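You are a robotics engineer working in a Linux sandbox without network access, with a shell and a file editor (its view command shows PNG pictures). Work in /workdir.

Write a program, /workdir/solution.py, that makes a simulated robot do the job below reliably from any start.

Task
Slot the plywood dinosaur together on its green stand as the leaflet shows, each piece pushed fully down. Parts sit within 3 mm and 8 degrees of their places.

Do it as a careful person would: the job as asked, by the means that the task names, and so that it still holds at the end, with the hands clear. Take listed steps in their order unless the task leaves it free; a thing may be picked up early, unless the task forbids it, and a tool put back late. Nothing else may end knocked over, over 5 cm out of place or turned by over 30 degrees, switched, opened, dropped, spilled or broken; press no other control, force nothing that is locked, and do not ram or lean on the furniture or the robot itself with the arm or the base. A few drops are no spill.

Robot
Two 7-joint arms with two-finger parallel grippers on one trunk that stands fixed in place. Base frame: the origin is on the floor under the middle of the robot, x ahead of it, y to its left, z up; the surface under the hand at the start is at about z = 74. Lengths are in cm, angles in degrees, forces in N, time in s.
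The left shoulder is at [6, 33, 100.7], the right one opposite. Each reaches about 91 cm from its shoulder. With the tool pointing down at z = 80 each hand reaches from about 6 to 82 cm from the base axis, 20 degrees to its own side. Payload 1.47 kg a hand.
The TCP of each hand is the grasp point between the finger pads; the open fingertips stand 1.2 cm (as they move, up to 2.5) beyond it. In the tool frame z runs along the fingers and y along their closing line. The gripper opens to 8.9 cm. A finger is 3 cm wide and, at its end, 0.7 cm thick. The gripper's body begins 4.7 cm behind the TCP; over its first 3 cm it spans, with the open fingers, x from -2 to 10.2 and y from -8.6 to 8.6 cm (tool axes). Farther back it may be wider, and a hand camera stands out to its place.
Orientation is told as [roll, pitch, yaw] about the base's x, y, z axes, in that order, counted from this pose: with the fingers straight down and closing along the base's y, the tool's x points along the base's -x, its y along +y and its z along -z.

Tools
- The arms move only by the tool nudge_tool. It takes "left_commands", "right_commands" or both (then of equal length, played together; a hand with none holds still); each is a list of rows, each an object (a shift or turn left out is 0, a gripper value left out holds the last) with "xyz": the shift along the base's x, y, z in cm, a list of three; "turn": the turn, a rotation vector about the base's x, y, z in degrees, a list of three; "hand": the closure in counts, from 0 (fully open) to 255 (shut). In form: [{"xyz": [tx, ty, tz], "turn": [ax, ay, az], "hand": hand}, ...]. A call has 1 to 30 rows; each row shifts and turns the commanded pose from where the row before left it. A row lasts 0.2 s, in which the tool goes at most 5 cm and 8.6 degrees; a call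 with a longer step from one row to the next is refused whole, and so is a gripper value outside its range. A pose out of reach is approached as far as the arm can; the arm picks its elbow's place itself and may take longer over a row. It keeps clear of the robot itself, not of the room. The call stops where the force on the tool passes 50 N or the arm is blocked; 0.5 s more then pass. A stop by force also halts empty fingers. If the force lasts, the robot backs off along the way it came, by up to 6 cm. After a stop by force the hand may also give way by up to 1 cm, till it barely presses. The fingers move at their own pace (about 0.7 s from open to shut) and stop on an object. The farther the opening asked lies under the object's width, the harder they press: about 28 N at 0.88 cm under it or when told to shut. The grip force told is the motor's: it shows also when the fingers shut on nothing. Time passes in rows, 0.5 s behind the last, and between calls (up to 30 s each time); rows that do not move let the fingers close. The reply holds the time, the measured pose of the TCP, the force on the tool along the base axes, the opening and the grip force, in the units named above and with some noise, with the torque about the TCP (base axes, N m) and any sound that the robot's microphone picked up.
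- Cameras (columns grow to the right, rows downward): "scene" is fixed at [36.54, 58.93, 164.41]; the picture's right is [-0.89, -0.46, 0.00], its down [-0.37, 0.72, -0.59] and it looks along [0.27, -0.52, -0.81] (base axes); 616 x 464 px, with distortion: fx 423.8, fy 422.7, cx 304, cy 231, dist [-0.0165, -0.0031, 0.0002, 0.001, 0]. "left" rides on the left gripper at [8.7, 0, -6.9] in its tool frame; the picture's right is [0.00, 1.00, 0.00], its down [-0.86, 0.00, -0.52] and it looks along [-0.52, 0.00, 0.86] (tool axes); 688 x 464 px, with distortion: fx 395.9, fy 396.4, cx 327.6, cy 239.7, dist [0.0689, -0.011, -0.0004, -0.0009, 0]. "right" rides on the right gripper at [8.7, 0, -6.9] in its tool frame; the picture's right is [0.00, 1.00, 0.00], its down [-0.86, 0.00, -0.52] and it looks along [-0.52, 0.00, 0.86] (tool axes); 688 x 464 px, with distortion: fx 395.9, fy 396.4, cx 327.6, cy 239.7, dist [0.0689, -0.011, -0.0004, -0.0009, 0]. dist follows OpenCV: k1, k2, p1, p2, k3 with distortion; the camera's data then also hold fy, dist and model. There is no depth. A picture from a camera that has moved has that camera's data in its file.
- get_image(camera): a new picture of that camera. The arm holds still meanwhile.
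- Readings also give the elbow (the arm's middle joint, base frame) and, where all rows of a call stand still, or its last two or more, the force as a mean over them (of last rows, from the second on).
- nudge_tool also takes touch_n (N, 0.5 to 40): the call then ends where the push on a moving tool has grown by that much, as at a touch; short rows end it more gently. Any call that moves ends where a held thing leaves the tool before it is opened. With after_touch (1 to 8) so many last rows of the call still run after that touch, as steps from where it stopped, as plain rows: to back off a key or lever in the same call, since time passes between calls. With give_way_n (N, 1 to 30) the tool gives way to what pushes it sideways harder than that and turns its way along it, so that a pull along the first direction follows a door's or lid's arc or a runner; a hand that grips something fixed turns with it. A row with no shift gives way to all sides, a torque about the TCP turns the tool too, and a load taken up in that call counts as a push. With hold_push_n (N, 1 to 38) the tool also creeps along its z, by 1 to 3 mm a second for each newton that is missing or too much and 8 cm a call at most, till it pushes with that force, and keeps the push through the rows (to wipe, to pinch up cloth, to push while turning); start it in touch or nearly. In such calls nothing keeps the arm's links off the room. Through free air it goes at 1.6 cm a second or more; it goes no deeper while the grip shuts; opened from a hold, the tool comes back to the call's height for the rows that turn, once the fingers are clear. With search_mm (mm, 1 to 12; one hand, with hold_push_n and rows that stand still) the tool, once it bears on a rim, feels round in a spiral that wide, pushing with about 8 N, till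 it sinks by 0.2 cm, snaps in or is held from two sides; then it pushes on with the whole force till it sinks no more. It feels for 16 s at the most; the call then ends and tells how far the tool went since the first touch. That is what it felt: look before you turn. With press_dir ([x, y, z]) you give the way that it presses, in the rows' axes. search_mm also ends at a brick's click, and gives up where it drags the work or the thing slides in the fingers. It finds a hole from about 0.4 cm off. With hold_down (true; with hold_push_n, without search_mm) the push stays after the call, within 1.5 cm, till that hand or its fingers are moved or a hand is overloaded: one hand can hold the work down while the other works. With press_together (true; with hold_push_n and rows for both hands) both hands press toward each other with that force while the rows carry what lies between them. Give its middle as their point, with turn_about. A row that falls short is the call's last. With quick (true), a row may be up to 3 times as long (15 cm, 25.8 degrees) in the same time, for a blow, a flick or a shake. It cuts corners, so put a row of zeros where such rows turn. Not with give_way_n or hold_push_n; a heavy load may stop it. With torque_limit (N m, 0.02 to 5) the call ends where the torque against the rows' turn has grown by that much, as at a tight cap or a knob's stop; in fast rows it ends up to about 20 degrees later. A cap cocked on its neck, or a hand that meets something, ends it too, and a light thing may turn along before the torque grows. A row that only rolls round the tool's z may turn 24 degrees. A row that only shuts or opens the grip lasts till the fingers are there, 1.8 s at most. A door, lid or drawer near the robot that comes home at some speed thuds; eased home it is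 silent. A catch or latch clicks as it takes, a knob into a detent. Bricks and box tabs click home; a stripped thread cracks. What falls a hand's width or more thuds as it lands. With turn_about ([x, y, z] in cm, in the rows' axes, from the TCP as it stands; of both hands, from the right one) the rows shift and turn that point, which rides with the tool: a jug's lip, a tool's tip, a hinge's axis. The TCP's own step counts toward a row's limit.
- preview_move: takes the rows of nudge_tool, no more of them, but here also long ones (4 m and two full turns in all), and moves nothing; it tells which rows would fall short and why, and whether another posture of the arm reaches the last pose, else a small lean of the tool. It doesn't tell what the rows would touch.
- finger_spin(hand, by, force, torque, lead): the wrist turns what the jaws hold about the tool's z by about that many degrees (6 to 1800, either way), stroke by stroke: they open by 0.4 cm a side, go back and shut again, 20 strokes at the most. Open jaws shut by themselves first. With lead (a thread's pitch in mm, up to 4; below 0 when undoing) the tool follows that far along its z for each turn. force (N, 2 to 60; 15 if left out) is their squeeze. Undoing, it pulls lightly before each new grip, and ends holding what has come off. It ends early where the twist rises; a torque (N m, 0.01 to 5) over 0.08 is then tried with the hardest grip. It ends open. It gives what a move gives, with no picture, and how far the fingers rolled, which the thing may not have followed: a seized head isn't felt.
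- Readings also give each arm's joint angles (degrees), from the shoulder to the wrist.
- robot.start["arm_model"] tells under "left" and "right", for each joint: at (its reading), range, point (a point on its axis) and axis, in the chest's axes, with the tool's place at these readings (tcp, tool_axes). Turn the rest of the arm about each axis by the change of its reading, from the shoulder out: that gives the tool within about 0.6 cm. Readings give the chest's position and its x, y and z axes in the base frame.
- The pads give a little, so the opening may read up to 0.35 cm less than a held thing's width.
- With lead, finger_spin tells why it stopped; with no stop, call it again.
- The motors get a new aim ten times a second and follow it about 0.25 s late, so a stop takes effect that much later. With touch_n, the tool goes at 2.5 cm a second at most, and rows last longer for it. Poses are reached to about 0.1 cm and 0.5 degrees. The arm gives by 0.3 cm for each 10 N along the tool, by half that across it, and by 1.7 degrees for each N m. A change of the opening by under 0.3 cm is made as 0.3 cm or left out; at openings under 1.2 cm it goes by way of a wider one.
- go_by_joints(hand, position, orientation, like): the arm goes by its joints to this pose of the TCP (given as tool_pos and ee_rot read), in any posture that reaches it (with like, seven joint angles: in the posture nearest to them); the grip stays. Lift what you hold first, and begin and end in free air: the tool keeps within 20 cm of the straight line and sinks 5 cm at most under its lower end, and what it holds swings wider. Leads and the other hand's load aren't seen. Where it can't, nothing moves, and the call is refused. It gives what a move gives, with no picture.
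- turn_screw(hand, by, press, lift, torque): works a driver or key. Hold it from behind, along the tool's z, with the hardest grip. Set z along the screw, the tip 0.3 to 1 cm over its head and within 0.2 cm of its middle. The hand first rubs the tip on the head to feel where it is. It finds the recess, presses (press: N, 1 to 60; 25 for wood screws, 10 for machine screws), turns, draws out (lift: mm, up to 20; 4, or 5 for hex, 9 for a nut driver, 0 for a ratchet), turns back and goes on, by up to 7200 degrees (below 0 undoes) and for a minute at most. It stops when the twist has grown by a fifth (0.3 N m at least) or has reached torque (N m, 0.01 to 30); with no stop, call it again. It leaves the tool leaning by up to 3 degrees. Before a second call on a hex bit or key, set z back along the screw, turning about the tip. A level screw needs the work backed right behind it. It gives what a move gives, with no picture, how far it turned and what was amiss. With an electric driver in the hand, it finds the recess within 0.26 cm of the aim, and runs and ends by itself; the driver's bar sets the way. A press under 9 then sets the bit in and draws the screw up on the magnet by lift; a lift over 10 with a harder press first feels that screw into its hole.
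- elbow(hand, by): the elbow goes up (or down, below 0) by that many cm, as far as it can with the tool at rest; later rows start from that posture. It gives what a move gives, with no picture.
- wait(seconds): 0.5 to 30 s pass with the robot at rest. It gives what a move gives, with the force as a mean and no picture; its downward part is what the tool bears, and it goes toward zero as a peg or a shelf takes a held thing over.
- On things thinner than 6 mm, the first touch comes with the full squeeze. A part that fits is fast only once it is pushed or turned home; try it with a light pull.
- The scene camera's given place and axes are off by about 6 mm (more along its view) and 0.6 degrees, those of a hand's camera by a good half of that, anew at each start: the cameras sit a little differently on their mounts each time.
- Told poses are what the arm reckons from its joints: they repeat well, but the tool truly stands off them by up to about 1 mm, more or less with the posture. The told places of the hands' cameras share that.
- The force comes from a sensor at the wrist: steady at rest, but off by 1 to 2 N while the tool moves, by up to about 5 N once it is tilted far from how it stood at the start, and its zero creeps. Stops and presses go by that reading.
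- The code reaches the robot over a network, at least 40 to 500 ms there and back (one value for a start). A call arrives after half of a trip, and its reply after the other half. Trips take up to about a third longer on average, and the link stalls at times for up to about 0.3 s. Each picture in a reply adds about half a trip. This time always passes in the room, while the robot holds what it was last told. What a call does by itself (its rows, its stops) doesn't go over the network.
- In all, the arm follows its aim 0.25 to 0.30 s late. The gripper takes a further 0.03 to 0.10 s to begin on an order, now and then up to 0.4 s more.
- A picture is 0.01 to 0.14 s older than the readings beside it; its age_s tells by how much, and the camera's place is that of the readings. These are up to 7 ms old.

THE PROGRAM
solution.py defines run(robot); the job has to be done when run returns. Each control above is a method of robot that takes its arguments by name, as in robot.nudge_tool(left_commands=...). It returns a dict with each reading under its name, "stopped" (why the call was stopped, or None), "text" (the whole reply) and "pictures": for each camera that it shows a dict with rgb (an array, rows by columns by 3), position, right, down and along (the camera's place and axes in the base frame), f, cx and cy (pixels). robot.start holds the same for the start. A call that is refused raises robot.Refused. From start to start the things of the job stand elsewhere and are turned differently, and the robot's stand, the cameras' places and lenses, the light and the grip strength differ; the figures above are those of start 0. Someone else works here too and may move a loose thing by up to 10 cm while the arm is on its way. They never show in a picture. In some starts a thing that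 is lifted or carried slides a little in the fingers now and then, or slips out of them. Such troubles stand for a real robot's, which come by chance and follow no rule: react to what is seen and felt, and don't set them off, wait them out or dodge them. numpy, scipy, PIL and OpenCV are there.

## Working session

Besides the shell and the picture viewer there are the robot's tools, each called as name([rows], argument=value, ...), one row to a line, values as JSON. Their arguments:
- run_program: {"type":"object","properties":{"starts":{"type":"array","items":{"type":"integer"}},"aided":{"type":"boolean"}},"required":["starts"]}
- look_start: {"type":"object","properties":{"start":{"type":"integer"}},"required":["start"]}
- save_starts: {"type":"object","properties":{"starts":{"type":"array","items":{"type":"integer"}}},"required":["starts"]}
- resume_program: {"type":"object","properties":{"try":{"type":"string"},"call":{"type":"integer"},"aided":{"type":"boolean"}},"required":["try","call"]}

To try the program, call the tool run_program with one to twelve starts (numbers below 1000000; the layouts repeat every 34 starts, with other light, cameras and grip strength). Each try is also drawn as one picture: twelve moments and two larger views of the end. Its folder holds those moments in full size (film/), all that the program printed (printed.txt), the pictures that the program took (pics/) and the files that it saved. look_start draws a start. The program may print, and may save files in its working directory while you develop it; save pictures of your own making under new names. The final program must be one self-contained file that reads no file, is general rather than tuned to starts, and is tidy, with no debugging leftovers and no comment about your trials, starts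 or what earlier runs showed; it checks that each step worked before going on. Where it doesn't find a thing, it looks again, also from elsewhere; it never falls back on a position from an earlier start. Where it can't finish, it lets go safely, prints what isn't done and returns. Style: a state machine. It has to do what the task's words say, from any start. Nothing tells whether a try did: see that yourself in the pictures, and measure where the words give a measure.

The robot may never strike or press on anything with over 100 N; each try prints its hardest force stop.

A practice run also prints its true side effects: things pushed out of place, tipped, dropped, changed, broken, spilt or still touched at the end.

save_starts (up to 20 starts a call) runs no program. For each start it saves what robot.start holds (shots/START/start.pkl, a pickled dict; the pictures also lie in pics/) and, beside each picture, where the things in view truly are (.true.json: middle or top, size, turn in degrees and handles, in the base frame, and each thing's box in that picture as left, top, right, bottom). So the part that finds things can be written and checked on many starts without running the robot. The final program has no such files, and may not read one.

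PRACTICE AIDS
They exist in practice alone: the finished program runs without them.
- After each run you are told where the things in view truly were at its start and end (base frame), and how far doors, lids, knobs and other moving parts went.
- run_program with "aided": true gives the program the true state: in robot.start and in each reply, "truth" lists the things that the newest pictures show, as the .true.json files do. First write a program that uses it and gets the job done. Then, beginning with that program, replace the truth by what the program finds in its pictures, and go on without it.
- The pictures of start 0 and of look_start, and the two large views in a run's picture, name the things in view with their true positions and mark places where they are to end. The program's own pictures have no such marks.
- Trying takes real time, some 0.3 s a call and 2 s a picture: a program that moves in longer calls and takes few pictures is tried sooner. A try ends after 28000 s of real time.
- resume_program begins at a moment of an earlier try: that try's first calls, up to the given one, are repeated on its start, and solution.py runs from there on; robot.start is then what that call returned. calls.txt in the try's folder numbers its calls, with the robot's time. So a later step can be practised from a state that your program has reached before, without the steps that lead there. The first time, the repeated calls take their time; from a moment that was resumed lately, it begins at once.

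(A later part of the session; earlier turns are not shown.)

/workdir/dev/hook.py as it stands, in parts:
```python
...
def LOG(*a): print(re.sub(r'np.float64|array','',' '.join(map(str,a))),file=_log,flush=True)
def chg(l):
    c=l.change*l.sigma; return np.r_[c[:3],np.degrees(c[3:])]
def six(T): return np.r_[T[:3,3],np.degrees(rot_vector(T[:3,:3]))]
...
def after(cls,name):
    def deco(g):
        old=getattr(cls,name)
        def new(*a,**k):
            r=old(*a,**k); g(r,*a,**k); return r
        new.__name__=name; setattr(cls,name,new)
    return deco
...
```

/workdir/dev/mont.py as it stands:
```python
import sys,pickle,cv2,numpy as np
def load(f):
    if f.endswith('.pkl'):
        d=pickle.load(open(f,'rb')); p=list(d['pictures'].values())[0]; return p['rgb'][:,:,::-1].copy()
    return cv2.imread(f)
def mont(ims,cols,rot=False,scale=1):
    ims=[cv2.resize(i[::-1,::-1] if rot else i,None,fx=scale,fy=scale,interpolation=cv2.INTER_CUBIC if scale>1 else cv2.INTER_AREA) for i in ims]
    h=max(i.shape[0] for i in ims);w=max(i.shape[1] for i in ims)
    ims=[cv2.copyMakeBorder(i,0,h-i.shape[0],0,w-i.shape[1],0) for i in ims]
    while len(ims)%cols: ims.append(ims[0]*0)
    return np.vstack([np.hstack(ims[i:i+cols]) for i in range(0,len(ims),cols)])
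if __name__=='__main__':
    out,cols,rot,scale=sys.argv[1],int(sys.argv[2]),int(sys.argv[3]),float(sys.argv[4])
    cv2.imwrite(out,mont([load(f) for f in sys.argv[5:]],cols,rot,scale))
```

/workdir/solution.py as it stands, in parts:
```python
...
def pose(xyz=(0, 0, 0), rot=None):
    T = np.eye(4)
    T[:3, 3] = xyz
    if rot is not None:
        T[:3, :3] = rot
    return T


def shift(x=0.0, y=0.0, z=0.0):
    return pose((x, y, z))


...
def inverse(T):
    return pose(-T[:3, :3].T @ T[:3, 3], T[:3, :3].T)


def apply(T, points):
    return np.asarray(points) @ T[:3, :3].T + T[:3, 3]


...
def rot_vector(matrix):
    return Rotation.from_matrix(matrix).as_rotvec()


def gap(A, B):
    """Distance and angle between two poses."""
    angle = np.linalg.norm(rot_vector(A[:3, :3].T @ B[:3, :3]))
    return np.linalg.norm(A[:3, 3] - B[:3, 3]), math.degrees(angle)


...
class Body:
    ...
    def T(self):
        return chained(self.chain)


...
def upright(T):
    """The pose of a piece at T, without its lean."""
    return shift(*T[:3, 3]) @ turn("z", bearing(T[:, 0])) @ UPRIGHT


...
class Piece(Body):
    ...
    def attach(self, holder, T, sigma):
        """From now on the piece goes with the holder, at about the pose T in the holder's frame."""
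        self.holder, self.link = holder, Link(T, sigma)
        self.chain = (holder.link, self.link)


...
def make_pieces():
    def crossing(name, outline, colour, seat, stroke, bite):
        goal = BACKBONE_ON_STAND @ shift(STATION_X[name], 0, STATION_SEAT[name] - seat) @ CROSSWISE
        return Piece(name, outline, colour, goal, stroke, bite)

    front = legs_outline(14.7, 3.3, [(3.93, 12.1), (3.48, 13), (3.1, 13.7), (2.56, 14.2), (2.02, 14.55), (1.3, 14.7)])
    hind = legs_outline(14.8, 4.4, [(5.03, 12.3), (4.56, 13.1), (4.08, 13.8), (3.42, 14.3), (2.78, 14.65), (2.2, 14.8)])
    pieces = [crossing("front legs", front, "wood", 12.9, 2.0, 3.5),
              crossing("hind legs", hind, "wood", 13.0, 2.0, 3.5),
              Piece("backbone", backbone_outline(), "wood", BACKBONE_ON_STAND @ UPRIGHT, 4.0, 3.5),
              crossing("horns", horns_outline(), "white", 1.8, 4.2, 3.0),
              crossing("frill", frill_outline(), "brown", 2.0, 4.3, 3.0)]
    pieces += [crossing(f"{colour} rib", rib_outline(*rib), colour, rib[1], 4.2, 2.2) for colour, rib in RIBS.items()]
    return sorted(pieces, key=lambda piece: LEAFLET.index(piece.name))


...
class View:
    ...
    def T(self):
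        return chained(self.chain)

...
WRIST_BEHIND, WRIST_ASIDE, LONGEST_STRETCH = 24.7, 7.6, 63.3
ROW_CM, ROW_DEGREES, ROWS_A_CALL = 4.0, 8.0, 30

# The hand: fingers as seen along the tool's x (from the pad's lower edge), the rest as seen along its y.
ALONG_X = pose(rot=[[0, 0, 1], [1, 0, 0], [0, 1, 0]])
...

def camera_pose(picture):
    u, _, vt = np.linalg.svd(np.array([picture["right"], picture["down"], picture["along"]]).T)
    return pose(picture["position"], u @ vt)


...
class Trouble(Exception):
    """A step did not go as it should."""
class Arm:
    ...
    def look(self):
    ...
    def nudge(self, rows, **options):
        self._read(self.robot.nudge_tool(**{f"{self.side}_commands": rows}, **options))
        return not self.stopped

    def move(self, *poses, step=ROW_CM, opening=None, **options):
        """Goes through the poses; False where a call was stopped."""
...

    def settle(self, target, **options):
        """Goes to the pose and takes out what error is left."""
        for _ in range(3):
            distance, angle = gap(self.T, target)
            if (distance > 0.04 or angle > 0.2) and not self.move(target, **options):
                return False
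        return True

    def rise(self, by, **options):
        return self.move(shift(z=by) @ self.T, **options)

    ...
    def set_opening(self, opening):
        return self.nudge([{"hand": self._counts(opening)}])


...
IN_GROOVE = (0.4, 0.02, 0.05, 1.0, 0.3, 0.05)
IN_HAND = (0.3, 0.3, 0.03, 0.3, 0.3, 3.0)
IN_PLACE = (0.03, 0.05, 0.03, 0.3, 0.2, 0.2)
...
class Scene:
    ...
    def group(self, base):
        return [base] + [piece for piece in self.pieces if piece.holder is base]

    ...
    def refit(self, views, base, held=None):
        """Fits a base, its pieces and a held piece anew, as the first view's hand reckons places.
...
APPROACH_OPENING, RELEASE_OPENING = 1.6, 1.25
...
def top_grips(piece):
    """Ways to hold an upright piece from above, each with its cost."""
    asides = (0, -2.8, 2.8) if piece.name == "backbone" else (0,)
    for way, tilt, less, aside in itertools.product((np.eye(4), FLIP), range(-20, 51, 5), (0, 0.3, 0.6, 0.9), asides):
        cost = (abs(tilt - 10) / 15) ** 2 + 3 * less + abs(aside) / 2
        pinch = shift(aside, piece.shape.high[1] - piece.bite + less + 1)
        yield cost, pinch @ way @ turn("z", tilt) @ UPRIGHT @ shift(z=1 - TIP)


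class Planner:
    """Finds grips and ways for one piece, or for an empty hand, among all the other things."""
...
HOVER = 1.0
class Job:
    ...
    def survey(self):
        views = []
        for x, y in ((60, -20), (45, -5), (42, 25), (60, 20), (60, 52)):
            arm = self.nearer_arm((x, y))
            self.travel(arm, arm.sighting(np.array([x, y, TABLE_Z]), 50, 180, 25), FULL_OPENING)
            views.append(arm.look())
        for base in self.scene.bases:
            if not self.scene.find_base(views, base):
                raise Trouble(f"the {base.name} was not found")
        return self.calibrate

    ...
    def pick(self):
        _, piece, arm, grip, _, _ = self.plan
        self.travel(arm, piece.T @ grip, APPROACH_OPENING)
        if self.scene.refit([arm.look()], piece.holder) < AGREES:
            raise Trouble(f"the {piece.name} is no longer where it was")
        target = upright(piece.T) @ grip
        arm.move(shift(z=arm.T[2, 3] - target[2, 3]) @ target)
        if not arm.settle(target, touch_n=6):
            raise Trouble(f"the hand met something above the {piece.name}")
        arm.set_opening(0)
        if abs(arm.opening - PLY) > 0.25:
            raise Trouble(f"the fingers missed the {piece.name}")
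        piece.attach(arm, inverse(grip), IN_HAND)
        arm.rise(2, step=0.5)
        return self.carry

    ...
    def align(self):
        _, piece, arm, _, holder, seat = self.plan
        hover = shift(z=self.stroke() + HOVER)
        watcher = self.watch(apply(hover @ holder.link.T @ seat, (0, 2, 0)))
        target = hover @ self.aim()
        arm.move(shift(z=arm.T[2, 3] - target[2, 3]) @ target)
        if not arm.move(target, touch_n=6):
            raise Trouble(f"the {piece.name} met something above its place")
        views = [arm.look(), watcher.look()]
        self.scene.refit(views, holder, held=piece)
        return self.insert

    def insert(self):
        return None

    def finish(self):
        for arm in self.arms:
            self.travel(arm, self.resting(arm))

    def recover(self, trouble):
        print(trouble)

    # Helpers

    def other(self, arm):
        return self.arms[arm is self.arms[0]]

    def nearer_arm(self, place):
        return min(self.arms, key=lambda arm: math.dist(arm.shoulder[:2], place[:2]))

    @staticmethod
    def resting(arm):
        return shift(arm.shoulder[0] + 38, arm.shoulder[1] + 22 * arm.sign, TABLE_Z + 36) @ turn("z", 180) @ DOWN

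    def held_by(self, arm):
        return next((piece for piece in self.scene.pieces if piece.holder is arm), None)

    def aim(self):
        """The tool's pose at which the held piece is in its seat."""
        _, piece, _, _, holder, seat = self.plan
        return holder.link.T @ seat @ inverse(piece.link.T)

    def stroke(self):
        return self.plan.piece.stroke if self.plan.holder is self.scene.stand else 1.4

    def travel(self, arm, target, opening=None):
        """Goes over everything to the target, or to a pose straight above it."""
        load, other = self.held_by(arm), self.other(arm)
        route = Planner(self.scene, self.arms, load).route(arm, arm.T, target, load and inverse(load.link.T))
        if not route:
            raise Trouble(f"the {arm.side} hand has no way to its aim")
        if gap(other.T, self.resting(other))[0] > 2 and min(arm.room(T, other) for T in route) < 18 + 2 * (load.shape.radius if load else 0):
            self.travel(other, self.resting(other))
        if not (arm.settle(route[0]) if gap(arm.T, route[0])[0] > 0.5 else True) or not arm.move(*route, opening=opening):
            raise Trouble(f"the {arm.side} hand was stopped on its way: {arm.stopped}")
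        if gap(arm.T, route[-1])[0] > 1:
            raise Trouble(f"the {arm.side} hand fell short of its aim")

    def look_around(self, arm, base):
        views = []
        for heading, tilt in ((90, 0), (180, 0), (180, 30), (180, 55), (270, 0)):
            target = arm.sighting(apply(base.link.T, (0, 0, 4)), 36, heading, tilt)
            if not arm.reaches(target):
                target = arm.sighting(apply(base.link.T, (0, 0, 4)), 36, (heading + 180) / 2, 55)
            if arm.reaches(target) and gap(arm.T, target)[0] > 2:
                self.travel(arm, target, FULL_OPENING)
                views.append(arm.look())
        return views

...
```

View /workdir/runs/010_start30/film.png

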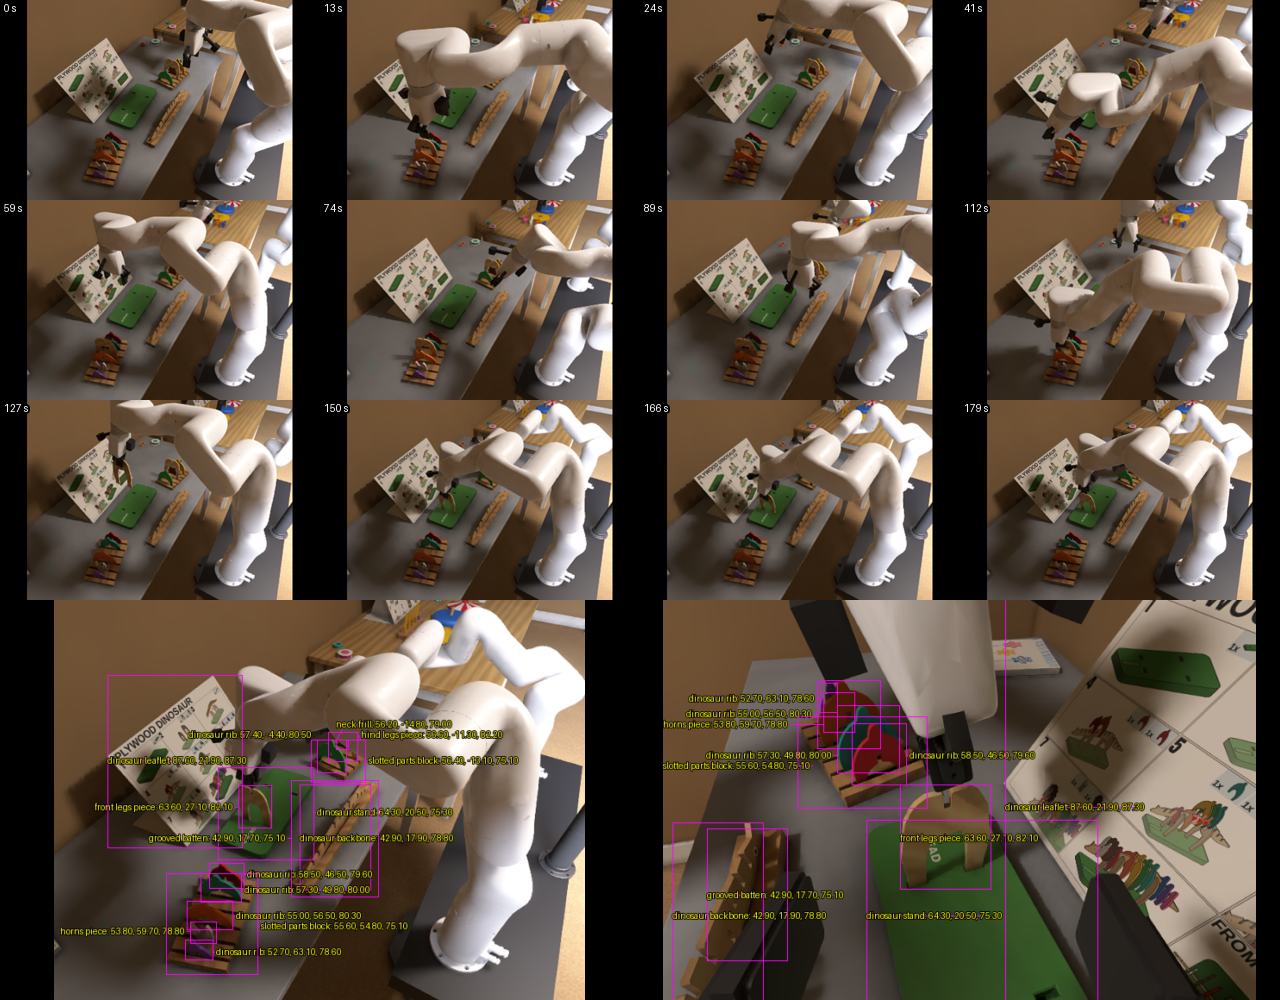

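```bash
cd /workdir && python3 - <<'E'
def sub(f,a,b,cnt=1):
    s=open(f).read(); assert a in s,(f,a); open(f,'w').write(s.replace(a,b,cnt))
def between(f,a,b,new):
    s=open(f).read(); i=s.index(a); j=s.index(b,i) if b else len(s); open(f,'w').write(s[:i]+new+s[j:])
open('dev/ed.py','w').write('''def sub(f,a,b,cnt=1):
    s=open(f).read(); assert a in s,(f,a); open(f,'w').write(s.replace(a,b,cnt))
def between(f,a,b,new):
    s=open(f).read(); i=s.index(a); j=s.index(b,i) if b else len(s); open(f,'w').write(s[:i]+new+s[j:])
G,PA,V,A,S,PL,J=['/workdir/src/'+n+'.py' for n in '10_geometry 20_parts 30_vision 40_arm 50_scene 60_plan 70_job'.split()]
H='/workdir/dev/hook.py'
''')
exec(open('dev/ed.py').read())
sub(PA,'9.04','9.24')
sub(PA,'12.9, 2.0, 3.5','12.9, 1.8, 3.5'); sub(PA,'13.0, 2.0, 3.5','13.0, 1.8, 3.5')
sub(PL,'(0, 0.3, 0.6, 0.9)','(0, 0.3, 0.6, 0.8, 1)')
between(A,'    def settle(','    def rise(','''    def settle(self, target, point):
        """Takes out what is left of the error in the pose, most exactly for a point of the tool's frame."""
        for turning in (True, True, False, False, False):
            by = np.degrees(rot_vector(target[:3, :3] @ self.T[:3, :3].T))
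            by *= turning * (np.abs(by) > 0.6 * FINEST_TURN)
            off = (target - self.T)[:3, 3] if by.any() else apply(target, point) - apply(self.T, point)
            off *= np.abs(off) > np.array([0.55, 0.55, 1.5]) * FINEST_SHIFT
            if by.any() or off.any():
                self.nudge([{"xyz": np.clip(off, -1, 1).tolist(), "turn": np.clip(by, -3, 3).tolist()}])

''')
sub(A,'ROWS_A_CALL = 4.0, 8.0, 30\n','ROWS_A_CALL = 4.0, 8.0, 30\nFINEST_SHIFT, FINEST_TURN = 0.1, 0.5\n')
between(J,'    def travel(','    def look_around','''    def travel(self, arm, target, opening=None):
        """Goes over everything to the target, or to a pose straight above it."""
        load = self.held_by(arm)
        route = Planner(self.scene, self.arms, load).route(arm, arm.T, target, load and inverse(load.link.T))
        if not route:
            raise Trouble(f"the {arm.side} hand has no way to its aim")
        if gap(arm.T, route[0])[0] > 0.5 and not arm.move(route[0], step=2) or not arm.move(*route, opening=opening):
            raise Trouble(f"the {arm.side} hand was stopped on its way: {arm.stopped}")
        if gap(arm.T, route[-1])[0] > 1:
            raise Trouble(f"the {arm.side} hand fell short of its aim")

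    def rest(self, arm):
        if gap(arm.T, self.resting(arm))[0] > 2:
            self.travel(arm, self.resting(arm))

''')
sub(J,'''            arm = self.nearer_arm((x, y))
''','''            arm = self.nearer_arm((x, y))
            self.rest(self.other(arm))
''')
sub(J,'''        views = []
        for heading, tilt in''','''        self.rest(self.other(arm))
        views = []
        for heading, tilt in''')
sub(J,'''        self.travel(arm, piece.T @ grip, APPROACH_OPENING)
''','''        self.rest(self.other(arm))
        self.travel(arm, piece.T @ grip, APPROACH_OPENING)
''')
sub(J,'''        if not arm.settle(target, touch_n=6):
            raise Trouble(f"the hand met something above the {piece.name}")
''','''        if not arm.move(target, touch_n=6):
            raise Trouble(f"the hand met something above the {piece.name}")
        arm.settle(target, (0, 0, 0))
        held = inverse(arm.T) @ upright(piece.T)
''')
sub(J,'piece.attach(arm, inverse(grip), IN_HAND)','piece.attach(arm, clamped(held), IN_HAND)')
sub(A,'def camera_pose(','''def clamped(T):
    """A piece's pose in the tool's frame once the pads have pressed it flat between them."""
    normal = np.array([0, math.copysign(1, T[1, 2]), 0])
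    across = T[:3, 0] * (1, 0, 1) / math.hypot(T[0, 0], T[2, 0])
    return pose(T[:3, 3] * (1, 0, 1), np.column_stack([across, np.cross(normal, across), normal]))


def camera_pose(''')
between(J,'    def insert(','    def finish','''    def insert(self):
        _, piece, arm, _, holder, seat = self.plan
        target = self.aim()
        entry = shift(z=self.stroke() + HOVER / 2) @ target
        arm.move(entry)
        arm.settle(entry, apply(piece.link.T, (0, 1, 0)))
        arm.rise(-self.stroke() - HOVER - 0.5, step=0.3, touch_n=10)
        self.short = arm.T[2, 3] - target[2, 3]
        if self.short > 0.3:
            self.troubles[piece] += 1
            if self.troubles[piece] > 3:
                raise Trouble(f"the {piece.name} does not go in")
            arm.rise(entry[2, 3] - arm.T[2, 3], step=1)
            return self.align
        return self.release

    def release(self):
        _, piece, arm, _, holder, seat = self.plan
        arm.set_opening(RELEASE_OPENING)
        piece.attach(holder, seat, IN_PLACE if holder is self.scene.stand else IN_GROOVE)
        arm.rise(piece.bite + 3, step=1)
        self.scene.refit([arm.look(), self.other(arm).look()], holder)
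        return self.choose

''')
open(H,'a').write('''
@after(Job,'insert')
def _(r,j):
    p=j.plan; e=inverse(p.holder.link.T@p.seat)@p.piece.T
    LOG('    INSERT',p.piece.name,six(e),p.arm.force)
@after(Job,'release')
def _(r,j):
    for p in j.scene.group(j.plan.holder)[1:]:
        if p is j.plan.piece or p.shape.colour=='wood': LOG('      placed',p.name,chg(p.link))
@after(Arm,'settle')
def _(r,a,T,pt): LOG('    settle',apply(a.T,pt)-apply(T,pt),round(gap(a.T,T)[1],2))
''')
E
cat src/*.py dev/hook.py > solution.py
```

```text
(no output)
```

run_program(starts=[30], aided=true)

```text
start 30: the program ran to its end; ended at 759 s after 365 calls; force stops 0; side effects: none; picture: runs/012_start30/film.png
truly, at the start (base frame, cm): dinosaur stand middle [64.3, 20.5, 75.3], turned -85.0 degrees; dinosaur backbone middle [42.9, 17.9, 78.8], turned -90.0 degrees; front legs piece middle [56.2, 53.2, 82.1], turned -71.0 degrees; hind legs piece middle [56.6, -11.3, 82.2], turned -97.0 degrees; dinosaur rib middle [58.5, 46.5, 79.6], turned -71.0 degrees; dinosaur rib middle [55.0, 56.5, 80.3], turned -71.0 degrees; dinosaur rib middle [55.8, -18.3, 80.7], turned -97.0 degrees; dinosaur rib middle [57.4, -4.4, 80.5], turned -97.0 degrees; dinosaur rib middle [57.3, 49.8, 80.0], turned -71.0 degrees; dinosaur rib middle [55.4, -21.8, 79.1], turned -97.0 degrees; dinosaur rib middle [52.7, 63.1, 78.6], turned -71.0 degrees; dinosaur rib middle [57.0, -7.9, 78.1], turned -97.0 degrees; neck frill middle [56.2, -14.8, 79.0], turned -97.0 degrees; horns piece middle [53.8, 59.7, 78.8], turned -71.0 degrees; grooved batten middle [42.9, 17.7, 75.1], turned -90.0 degrees; slotted parts block middle [56.4, -13.1, 75.1], turned -97.0 degrees
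truly, at the end (base frame, cm): dinosaur stand middle [64.3, 20.5, 75.3], turned -85.0 degrees; dinosaur backbone middle [64.3, 20.7, 87.2], turned -85.0 degrees; front legs piece middle [63.7, 27.1, 82.1], turned -85.0 degrees; hind legs piece middle [64.9, 13.2, 82.2], turned -85.0 degrees; dinosaur rib middle [63.4, 29.9, 86.9], turned -85.0 degrees; dinosaur rib middle [63.9, 24.3, 87.7], turned -85.0 degrees; dinosaur rib middle [64.2, 21.5, 87.8], turned -85.0 degrees; dinosaur rib middle [64.5, 18.8, 87.8], turned -85.0 degrees; dinosaur rib middle [64.7, 16.0, 88.1], turned -85.0 degrees; neck frill middle [63.2, 32.7, 88.6], turned -84.0 degrees; horns piece middle [62.9, 35.5, 88.0], turned -85.0 degrees; slotted parts block middle [55.6, 54.8, 75.1], turned -71.0 degrees
```

```bash
cd /workdir; grep -v "find_\|changed by as much" runs/012*/log.txt
```

```text
[0 0s] get_ready
[4 13s] survey
    cpu 5.4
[15 32s] calibrate
    mounts [([ 0.18,  0.16, -0.16,  0.14,  0.19, -0.17]), ([-0.05,  0.09, -0.4 , -0.1 , -0.18, -0.24])] [([ 64.26,  20.49, -84.57]), ([42.87, 17.68, 90.28]), ([ 55.6 ,  54.83, -70.87]), ([ 56.37, -13.16,  83.29])]
    cpu 10.7
[46 96s] choose
  PLAN front legs left stand cost 0.0 tilt 10 [-0.26 13.68 -0.  ] [([43.41, -2.83]), ([47.24, 12.01])]
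[46 96s] pick
    refit ['050_left'] block 0.74 [ 0.05  0.    0.02  0.01  0.01 -0.1 ]
    settle [-0.05 -0.04 -0.07] 0.32
[53 123s] carry
    refit ['057_left'] stand 0.98 [-0.01 -0.    0.01  0.   -0.01 -0.02]
[56 129s] align
    refit ['061_left', '062_right'] stand 0.99 [ 0.02  0.    0.07  0.   -0.01  0.  ] ('cam', ([-0.05, -0.02,  0.07,  0.03, -0.06,  0.01]))
      held [(0.93), (0.84)] [ 0.   -0.07  0.01 -0.08 -0.02 -0.26]
[61 144s] insert
    settle [ 0.01 -0.02 -0.06] 0.29
    INSERT front legs [ 0.08 -0.01  0.07 -0.27  0.03  0.14] [0.1 0.8 0.4]
[63 150s] release
    refit ['067_left', '068_right'] stand 0.98 [-0.03  0.01  0.03 -0.    0.    0.  ] ('cam', ([-0.06, -0.03,  0.09,  0.03, -0.05, -0.  ]))
      placed front legs [-0.01  0.01  0.02 -0.11  0.12 -0.06]
[67 153s] choose
  PLAN hind legs left stand cost 0.2 tilt 10 [ 0.26 13.78  0.  ] [([57.31, 36.29]), ([51.79, 25.32])]
[67 153s] pick
    refit ['072_left'] block 0.89 [ 0.07 -0.01 -0.03  0.   -0.    0.05]
    settle [ 0.03 -0.04  0.02] 0.1
[80 177s] carry
    refit ['084_left'] stand 0.98 [ 0.03 -0.03  0.03  0.    0.    0.02]
[83 182s] align
    refit ['088_left', '089_right'] stand 0.78 [ 0.02  0.01  0.03 -0.   -0.01 -0.04] ('cam', ([-0.06, -0.05,  0.07,  0.02, -0.05,  0.  ]))
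      held [(0.9), (0.86)] [0.07 0.03 0.   0.   0.17 0.31]
[88 195s] insert
    settle [ 0.02  0.05 -0.02] 0.1
    INSERT hind legs [-0.05  0.07 -0.01 -0.01 -0.03  0.01] [0.1 0.  0.2]
[95 206s] release
    refit ['099_left', '100_right'] stand 0.89 [-0.02 -0.    0.04 -0.01 -0.    0.  ] ('cam', ([-0.06, -0.06,  0.07,  0.03, -0.06,  0.01]))
      placed front legs [-0.   -0.02 -0.01 -0.17 -0.06 -0.01]
      placed hind legs [-0.01  0.03 -0.    0.07  0.09  0.03]
[99 209s] choose
  PLAN backbone left stand cost 0.7 tilt 10 [-0.26  6.99 -0.  ] [([ 31.34, -71.77]), ([ 52.66, -74.24])]
[99 209s] pick
    refit ['104_left'] batten 0.93 [-0.07 -0.04  0.04 -0.   -0.01  0.02]
    settle [-0.02 -0.02  0.06] 0.31
[107 230s] carry
    refit ['111_left'] stand 0.95 [ 0.05  0.01  0.02 -0.    0.    0.05]
[110 235s] align
    refit ['115_left', '116_right'] stand 0.96 [-0.07  0.01  0.03  0.03 -0.01 -0.02] ('cam', ([-0.03, -0.12,  0.05,  0.05, -0.02,  0.04]))
      held [(0.93), (0.9)] [-0.17 -0.    0.02 -0.18 -0.   -0.19]
[115 245s] insert
    settle [-0.05  0.05 -0.04] 0.3
    INSERT backbone [ 0.02  0.01 -0.01  0.27 -0.05  0.  ] [ 0.7 -0.2 -0.1]
[119 254s] release
    refit ['123_left', '124_right'] stand 0.97 [ 0.02 -0.02  0.01  0.03 -0.02 -0.03] ('cam', ([-0.02, -0.09,  0.03,  0.06, -0.01,  0.03]))
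      placed front legs [ 0.    0.01 -0.02 -0.03 -0.01  0.01]
      placed hind legs [-0.    0.01 -0.01  0.02  0.06  0.01]
      placed backbone [-0.   -0.01  0.02 -0.14 -0.02  0.05]
[123 257s] choose
  PLAN orange rib left stand cost 1.0 tilt 5 [-0.13 11.55 -0.  ] [([45.55, -6.65]), ([51.64, 14.25])]
[123 257s] pick
    refit ['128_left'] block 0.69 [-0.03  0.01 -0.02 -0.01  0.    0.07]
    settle [-0.03 -0.04 -0.05] 0.43
[133 280s] carry
    refit ['137_left'] stand 0.9 [-0.05  0.03  0.05  0.01 -0.01  0.04]
[136 285s] align
    refit ['141_left', '142_right'] stand 0.92 [ 0.03 -0.02  0.03  0.    0.01 -0.02] ('cam', ([-0.06, -0.05,  0.05,  0.02, -0.09, -0.03]))
      held [(0.88), (0.82)] [ 0.38  0.16 -0.01  0.07  0.28  2.22]
[141 296s] insert
    settle [-0.01  0.04  0.03] 0.16
    INSERT orange rib [ 0.08  0.04  0.02 -0.23 -0.17  0.22] [0.  0.1 0.6]
[143 303s] release
    refit ['147_left', '148_right'] stand 0.92 [-0.03 -0.    0.03 -0.    0.01 -0.09] ('cam', ([-0.08, -0.06,  0.07,  0.03, -0.08, -0.02]))
      placed front legs [-0.01  0.   -0.01 -0.05  0.03  0.02]
      placed hind legs [ 0.    0.01 -0.01 -0.01  0.08  0.06]
      placed backbone [ 0.01 -0.01  0.   -0.02 -0.02  0.1 ]
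      placed orange rib [-0.    0.    0.01 -0.08 -0.22  0.04]
[147 306s] choose
  PLAN red rib left stand cost 1.8 tilt 10 [-0.26 10.48 -0.  ] [([42.87,  5.25]), ([47.91,  8.87])]
[147 306s] pick
    refit ['151_left'] block 0.88 [ 0.03 -0.01  0.    0.01  0.01 -0.01]
    settle [-0.04 -0.01  0.06] 0.23
[154 325s] carry
    refit ['158_left'] stand 0.89 [ 0.03  0.    0.02 -0.01  0.01  0.06]
[157 330s] align
    refit ['162_left', '163_right'] stand 0.92 [ 0.01  0.01  0.04 -0.02  0.01 -0.02] ('cam', ([-0.07, -0.04,  0.08,  0.03, -0.04,  0.02]))
      held [(0.88), (0.8)] [-0.02  0.06 -0.   -0.01  0.05 -0.07]
[162 340s] insert
    settle [-0.03 -0.05 -0.03] 0.13
    INSERT red rib [ 0.12 -0.07  0.02 -0.31 -0.09  0.15] [-0.8  0.3  1.2]
[165 349s] release
    refit ['169_left', '170_right'] stand 0.91 [ 0.   -0.02  0.04 -0.03 -0.   -0.01] ('cam', ([-0.08, -0.04,  0.07,  0.04, -0.05,  0.  ]))
      placed front legs [ 0.01  0.03  0.    0.03 -0.03 -0.  ]
      placed hind legs [ 0.01  0.03 -0.02 -0.1  -0.07 -0.01]
      placed backbone [ 0.   -0.01 -0.01 -0.01 -0.2   0.04]
      placed red rib [ 0.03 -0.03 -0.01 -0.07  0.05 -0.08]
[169 352s] choose
  PLAN teal rib left stand cost 0.9 tilt 10 [-0.26 11.   -0.  ] [([42.75,  1.04]), ([52.07, 22.45])]
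[169 352s] pick
    refit ['174_left'] block 0.92 [ 0.01  0.01 -0.01  0.    0.01  0.03]
    settle [-0.01 -0.02 -0.05] 0.21
[177 373s] carry
    refit ['181_left'] stand 0.93 [-0.03  0.02  0.03 -0.01 -0.02 -0.01]
[180 378s] align
    refit ['185_left', '186_right'] stand 0.94 [ 0.04 -0.03  0.01 -0.02 -0.02 -0.  ] ('cam', ([-0.07, -0.07,  0.08,  0.03, -0.05,  0.  ]))
      held [(0.87), (0.79)] [ 0.    0.05 -0.02  0.08  0.27 -0.04]
[185 388s] insert
    settle [-0.03 -0.01  0.05] 0.41
    INSERT teal rib [ 0.04  0.05  0.01 -0.01 -0.2   0.08] [0.1 0.3 0.9]
[189 398s] release
    refit ['193_left', '194_right'] stand 0.92 [-0.02  0.02  0.03 -0.02 -0.01  0.01] ('cam', ([-0.06, -0.08,  0.09,  0.05, -0.06, -0.01]))
      placed front legs [ 0.01  0.02 -0.01 -0.06  0.05 -0.06]
      placed hind legs [ 0.01  0.03  0.   -0.01 -0.04  0.  ]
      placed backbone [ 0.   -0.01 -0.01  0.06 -0.09  0.06]
      placed teal rib [-0.01  0.    0.01 -0.01 -0.22  0.01]
[193 401s] choose
  PLAN green rib left stand cost 1.0 tilt 10 [ 0.26 11.93  0.  ] [([52.99, 31.13]), ([51.14, 19.84])]
[193 401s] pick
    refit ['197_left'] block 0.92 [ 0.02  0.01 -0.01  0.02  0.01 -0.  ]
    settle [ 0.01 -0.03  0.06] 0.19
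[200 418s] carry
    refit ['204_left'] stand 0.82 [ 0.01 -0.01  0.04 -0.02 -0.01 -0.04]
[203 424s] align
    refit ['208_left', '209_right'] stand 0.89 [-0.01  0.02  0.03 -0.02 -0.01  0.03] ('cam', ([-0.05, -0.05,  0.11,  0.06, -0.05, -0.01]))
      held [(0.89), (0.81)] [-0.03  0.05 -0.    0.02  0.02  0.06]
[208 434s] insert
    settle [0.   0.03 0.03] 0.39
    INSERT green rib [-0.07  0.   -0.04  0.3  -0.19 -0.27] [0.3 0.5 0.9]
[213 444s] release
    refit ['217_left', '218_right'] stand 0.9 [ 0.02 -0.01  0.01 -0.03 -0.01  0.  ] ('cam', ([-0.06, -0.04,  0.1 ,  0.04, -0.06, -0.01]))
      placed front legs [ 0.01  0.01 -0.01 -0.04  0.   -0.04]
      placed hind legs [ 0.    0.03 -0.   -0.01  0.01  0.06]
      placed backbone [ 0.01 -0.01 -0.02  0.07 -0.08  0.02]
      placed green rib [-0.    0.    0.    0.01 -0.07 -0.01]
[217 448s] choose
  PLAN yellow rib left stand cost 0.9 tilt 10 [ 0.26 12.09  0.  ] [([61.29, 41.16]), ([50.25, 17.22])]
[217 448s] pick
    refit ['221_left'] block 0.93 [-0.04  0.05 -0.06  0.01 -0.01  0.01]
    settle [-0.    0.04  0.06] 0.33
[225 467s] carry
    refit ['229_left'] stand 0.8 [-0.01  0.    0.03 -0.03  0.   -0.  ]
[228 472s] align
    refit ['233_left', '234_right'] stand 0.85 [-0.01 -0.01  0.03 -0.02 -0.01 -0.01] ('cam', ([-0.08, -0.05,  0.1 ,  0.03, -0.08,  0.02]))
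      held [(0.89), (0.8)] [-0.    0.07  0.01 -0.04  0.19  0.22]
[233 482s] insert
    settle [-0.01  0.04  0.01] 0.34
    INSERT yellow rib [-0.03 -0.03 -0.06  0.25 -0.22 -0.1 ] [0.5 0.3 0.4]
[238 493s] release
    refit ['242_left', '243_right'] stand 0.86 [ 0.02  0.02  0.03  0.01 -0.   -0.03] ('cam', ([-0.05, -0.05,  0.09,  0.02, -0.08,  0.01]))
      placed front legs [ 0.01  0.02 -0.01  0.01  0.02 -0.01]
      placed hind legs [ 0.    0.01 -0.01 -0.05 -0.01  0.09]
      placed backbone [ 0.02 -0.01 -0.    0.02 -0.02  0.06]
      placed yellow rib [ 0.02 -0.03 -0.01 -0.06 -0.12 -0.06]
[242 496s] choose
  PLAN pink rib left stand cost 2.6 tilt 10 [0.26 7.72 0.  ] [([54.26, 34.38]), ([56.02, 32.06])]
[242 496s] pick
    refit ['246_left'] block 0.94 [ 0.   -0.05 -0.01  0.01  0.01 -0.  ]
    settle [ 0.01 -0.02  0.01] 0.31
[250 519s] carry
    refit ['254_left'] stand 0.87 [ 0.   -0.01  0.01  0.01 -0.01  0.04]
[253 524s] align
    refit ['258_left', '259_right'] stand 0.79 [-0.04  0.01 -0.    0.02  0.   -0.01] ('cam', ([-0.07, -0.07,  0.01,  0.02, -0.08, -0.  ]))
      held [(0.81), (0.65)] [ 0.01  0.05  0.01 -0.    0.04  0.39]
[258 534s] insert
    settle [ 0.05 -0.04  0.02] 0.25
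    INSERT pink rib [-0.1  -0.45 -0.18 -0.1   0.11 -0.39] [-0.4 -1.2  6. ]
[261 542s] release
    refit ['265_left', '266_right'] stand 0.77 [ 0.02 -0.    0.    0.01 -0.01  0.04] ('cam', ([-0.06, -0.06,  0.  ,  0.02, -0.07, -0.01]))
      placed front legs [ 0.  0.  0.  0.  0. -0.]
      placed hind legs [-0.01  0.01  0.02 -0.02 -0.05  0.01]
      placed backbone [ 0.   -0.01 -0.    0.1   0.07  0.07]
      placed pink rib [ 0.    0.    0.   -0.07  0.03 -0.01]
[265 546s] choose
  PLAN purple rib left stand cost 3.1 tilt 10 [-0.26  9.   -0.  ] [([ 44.08, -14.69]), ([54.96, 29.78])]
[265 546s] pick
    refit ['270_left'] block 0.88 [-0.01 -0.01  0.   -0.   -0.    0.02]
    settle [-0.04 -0.02 -0.01] 0.23
[273 569s] carry
    refit ['277_left'] stand 0.91 [-0.01 -0.02  0.02 -0.01 -0.01  0.05]
[276 576s] align
    refit ['281_left', '282_right'] stand 0.84 [ 0.02  0.03  0.02  0.02 -0.01 -0.04] ('cam', ([-0.06, -0.08,  0.02,  0.04, -0.08,  0.01]))
      held [(0.86), (0.69)] [ 0.03  0.06  0.    0.03  0.02 -0.23]
[281 586s] insert
    settle [-0.05 -0.02 -0.02] 0.25
    INSERT purple rib [ 0.11 -0.29  0.25 -0.35  0.15  0.35] [-1.3 -0.6  7.6]
[283 593s] release
    refit ['287_left', '288_right'] stand 0.81 [-0.   -0.02  0.01 -0.01 -0.01  0.04] ('cam', ([-0.1 , -0.06,  0.03,  0.03, -0.07,  0.01]))
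      placed front legs [0. 0. 0. 0. 0. 0.]
      placed hind legs [ 0.01  0.01  0.02 -0.   -0.08  0.06]
      placed backbone [ 0.01 -0.   -0.    0.03  0.05  0.05]
      placed purple rib [ 0.02  0.01 -0.01  0.04  0.06 -0.02]
[287 597s] choose
  PLAN blue rib left stand cost 3.6 tilt 15 [0.39 9.76 0.  ] [([61.73, 44.93]), ([51.94, 28.28])]
[287 597s] pick
    refit ['292_left'] block 0.94 [ 0.01 -0.04  0.02  0.01 -0.01  0.04]
    settle [ 0.   -0.05 -0.07] 0.26
[296 616s] carry
    refit ['300_left'] stand 0.85 [-0.02  0.   -0.01 -0.02 -0.   -0.02]
[299 620s] align
    refit ['304_left', '305_right'] stand 0.84 [ 0.03  0.    0.01 -0.02 -0.01 -0.  ] ('cam', ([-0.06, -0.07,  0.02,  0.04, -0.07, -0.02]))
      held [(0.88), (0.76)] [ 0.01  0.   -0.   -0.02  0.01 -0.58]
[304 631s] insert
    settle [-0.02 -0.05 -0.03] 0.25
    INSERT blue rib [-0.05  0.01 -0.15 -0.04 -0.01 -0.5 ] [-0.4  0.2  2.4]
[307 639s] release
    refit ['311_left', '312_right'] stand 0.85 [ 0.01  0.01  0.03  0.   -0.01 -0.03] ('cam', ([-0.05, -0.08,  0.  ,  0.04, -0.07, -0.01]))
      placed front legs [-0.    0.01 -0.   -0.09 -0.01  0.02]
      placed hind legs [ 0.01  0.01  0.    0.03  0.   -0.01]
      placed backbone [ 0.01 -0.   -0.01  0.07 -0.05  0.08]
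      placed blue rib [-0.   -0.01  0.01 -0.04  0.09  0.01]
[311 643s] choose
  PLAN horns left stand cost 0.0 tilt 10 [-0.26  7.58 -0.  ] [([ 42.98, -10.83]), ([46.98,  3.13])]
[311 643s] pick
    refit ['316_left'] block 0.95 [ 0.01  0.    0.01 -0.01  0.   -0.08]
    settle [-0.04  0.01  0.01] 0.3
[322 668s] carry
    refit ['326_left'] stand 0.89 [-0.    0.01  0.02 -0.02  0.01  0.01]
[325 673s] align
    refit ['330_left', '331_right'] stand 0.93 [ 0.03 -0.01  0.02 -0.02  0.02 -0.02] ('cam', ([-0.05, -0.04,  0.08,  0.04, -0.06,  0.  ]))
      held [(0.78), (0.65)] [ 0.16 -0.   -0.01  0.06 -0.03  1.31]
[330 684s] insert
    settle [ 0.03 -0.02  0.03] 0.33
    INSERT horns [ 0.22 -0.37 -0.06 -0.35 -0.08  0.62] [-1.7  1.6  7.5]
[337 696s] release
    refit ['341_left', '342_right'] stand 0.92 [-0.03  0.01  0.02 -0.02  0.    0.02] ('cam', ([-0.07, -0.05,  0.08,  0.05, -0.04,  0.01]))
      placed front legs [ 0.02  0.05  0.01  0.04 -0.05 -0.02]
      placed hind legs [ 0. -0.  0.  0.  0.  0.]
      placed backbone [ 0.02  0.02 -0.01 -0.06  0.    0.15]
      placed horns [-0.   -0.01 -0.02 -0.1   0.02  0.03]
[341 700s] choose
  PLAN frill left stand cost 0.2 tilt 15 [0.39 7.96 0.  ] [([56.75, 40.71]), ([45.15,  6.28])]
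[341 700s] pick
    refit ['346_left'] block 0.97 [-0.03  0.01  0.    0.    0.   -0.03]
    settle [-0.03  0.05  0.01] 0.25
[349 723s] carry
    refit ['353_left'] stand 0.86 [ 0.01  0.   -0.01 -0.04  0.   -0.01]
[352 730s] align
    refit ['357_left', '358_right'] stand 0.88 [ 0.02 -0.01  0.02 -0.04 -0.   -0.01] ('cam', ([-0.07, -0.04,  0.03,  0.04, -0.03,  0.02]))
      held [(0.78), (0.84)] [ 0.01  0.02  0.   -0.07  0.1  -0.14]
[357 739s] insert
    settle [ 0.01  0.04 -0.08] 0.18
    INSERT frill [-0.16 -0.04 -0.01  0.13 -0.04 -0.27] [-1.2  0.1  2. ]
[359 746s] release
    refit ['363_left', '364_right'] stand 0.88 [-0.03  0.01  0.01 -0.04 -0.01 -0.07] ('cam', ([-0.06, -0.05,  0.06,  0.04, -0.03, -0.  ]))
      placed front legs [ 0.    0.04  0.01  0.02 -0.   -0.  ]
      placed hind legs [ 0.01  0.   -0.   -0.   -0.   -0.06]
      placed backbone [ 0.03  0.01 -0.   -0.04 -0.08  0.1 ]
      placed frill [-0.03  0.02  0.03  0.02  0.34  0.08]
[363 750s] choose
  PLAN frill left stand cost 0.2 tilt 15 [0.39 7.96 0.  ] [([45.26,  6.5 ]), ([45.18,  6.18])]
[363 750s] finish
```

View /workdir/runs/012_start30/film.png

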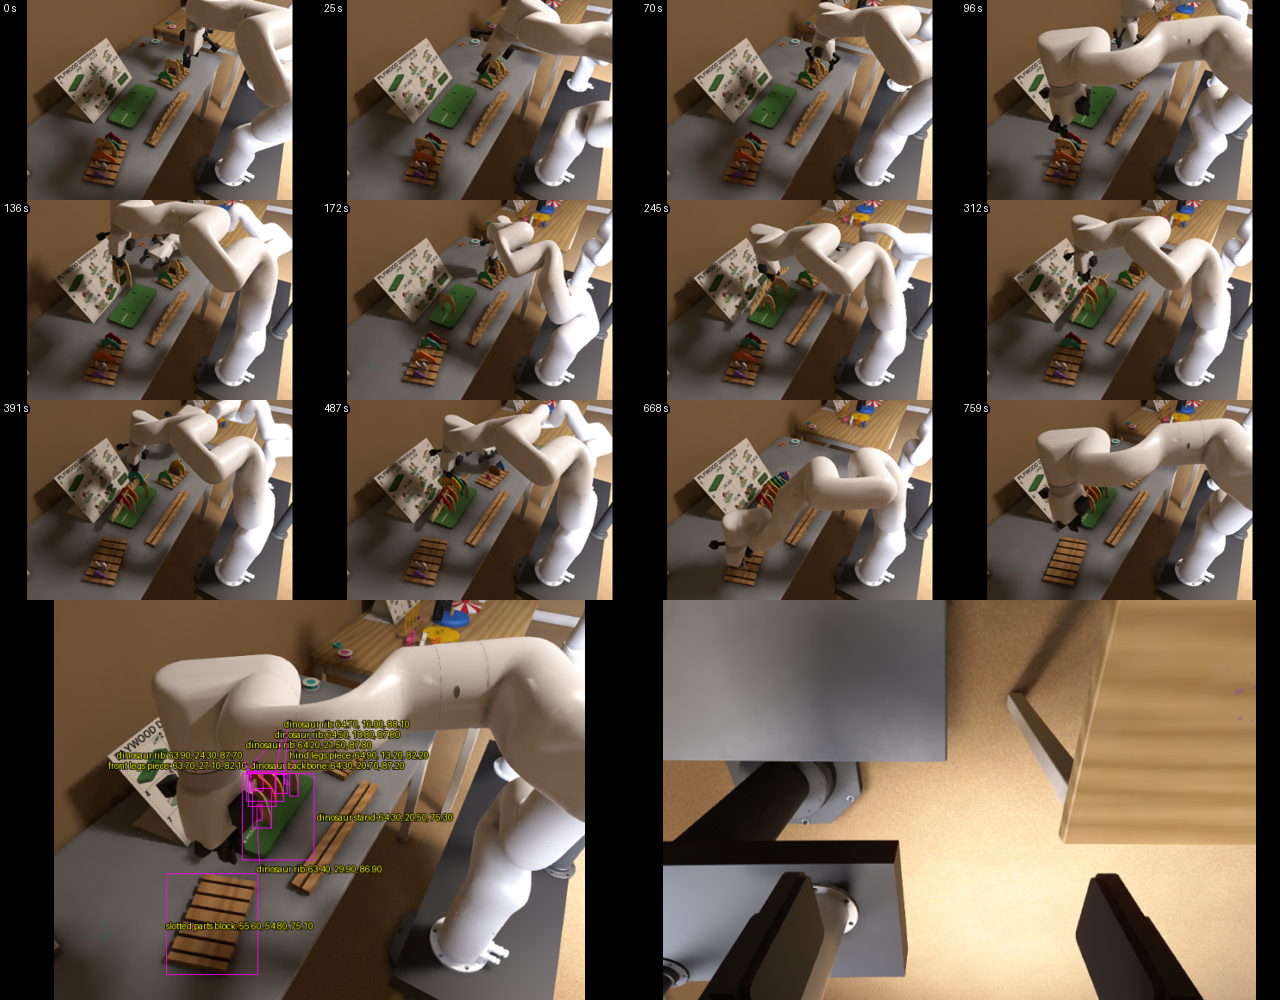

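```bash
cd /workdir && d=runs/012_start30; python3 dev/mont.py view/a.png 2 0 0.8 $d/ov_363_left.jpg $d/ov_364_right.jpg $d/ov_141_left.jpg $d/ov_142_right.jpg; ls $d/pics | tail -4; du -sh $d
```

```text
410_left.json
410_left.png
411_right.json
411_right.png
54M	runs/012_start30
```

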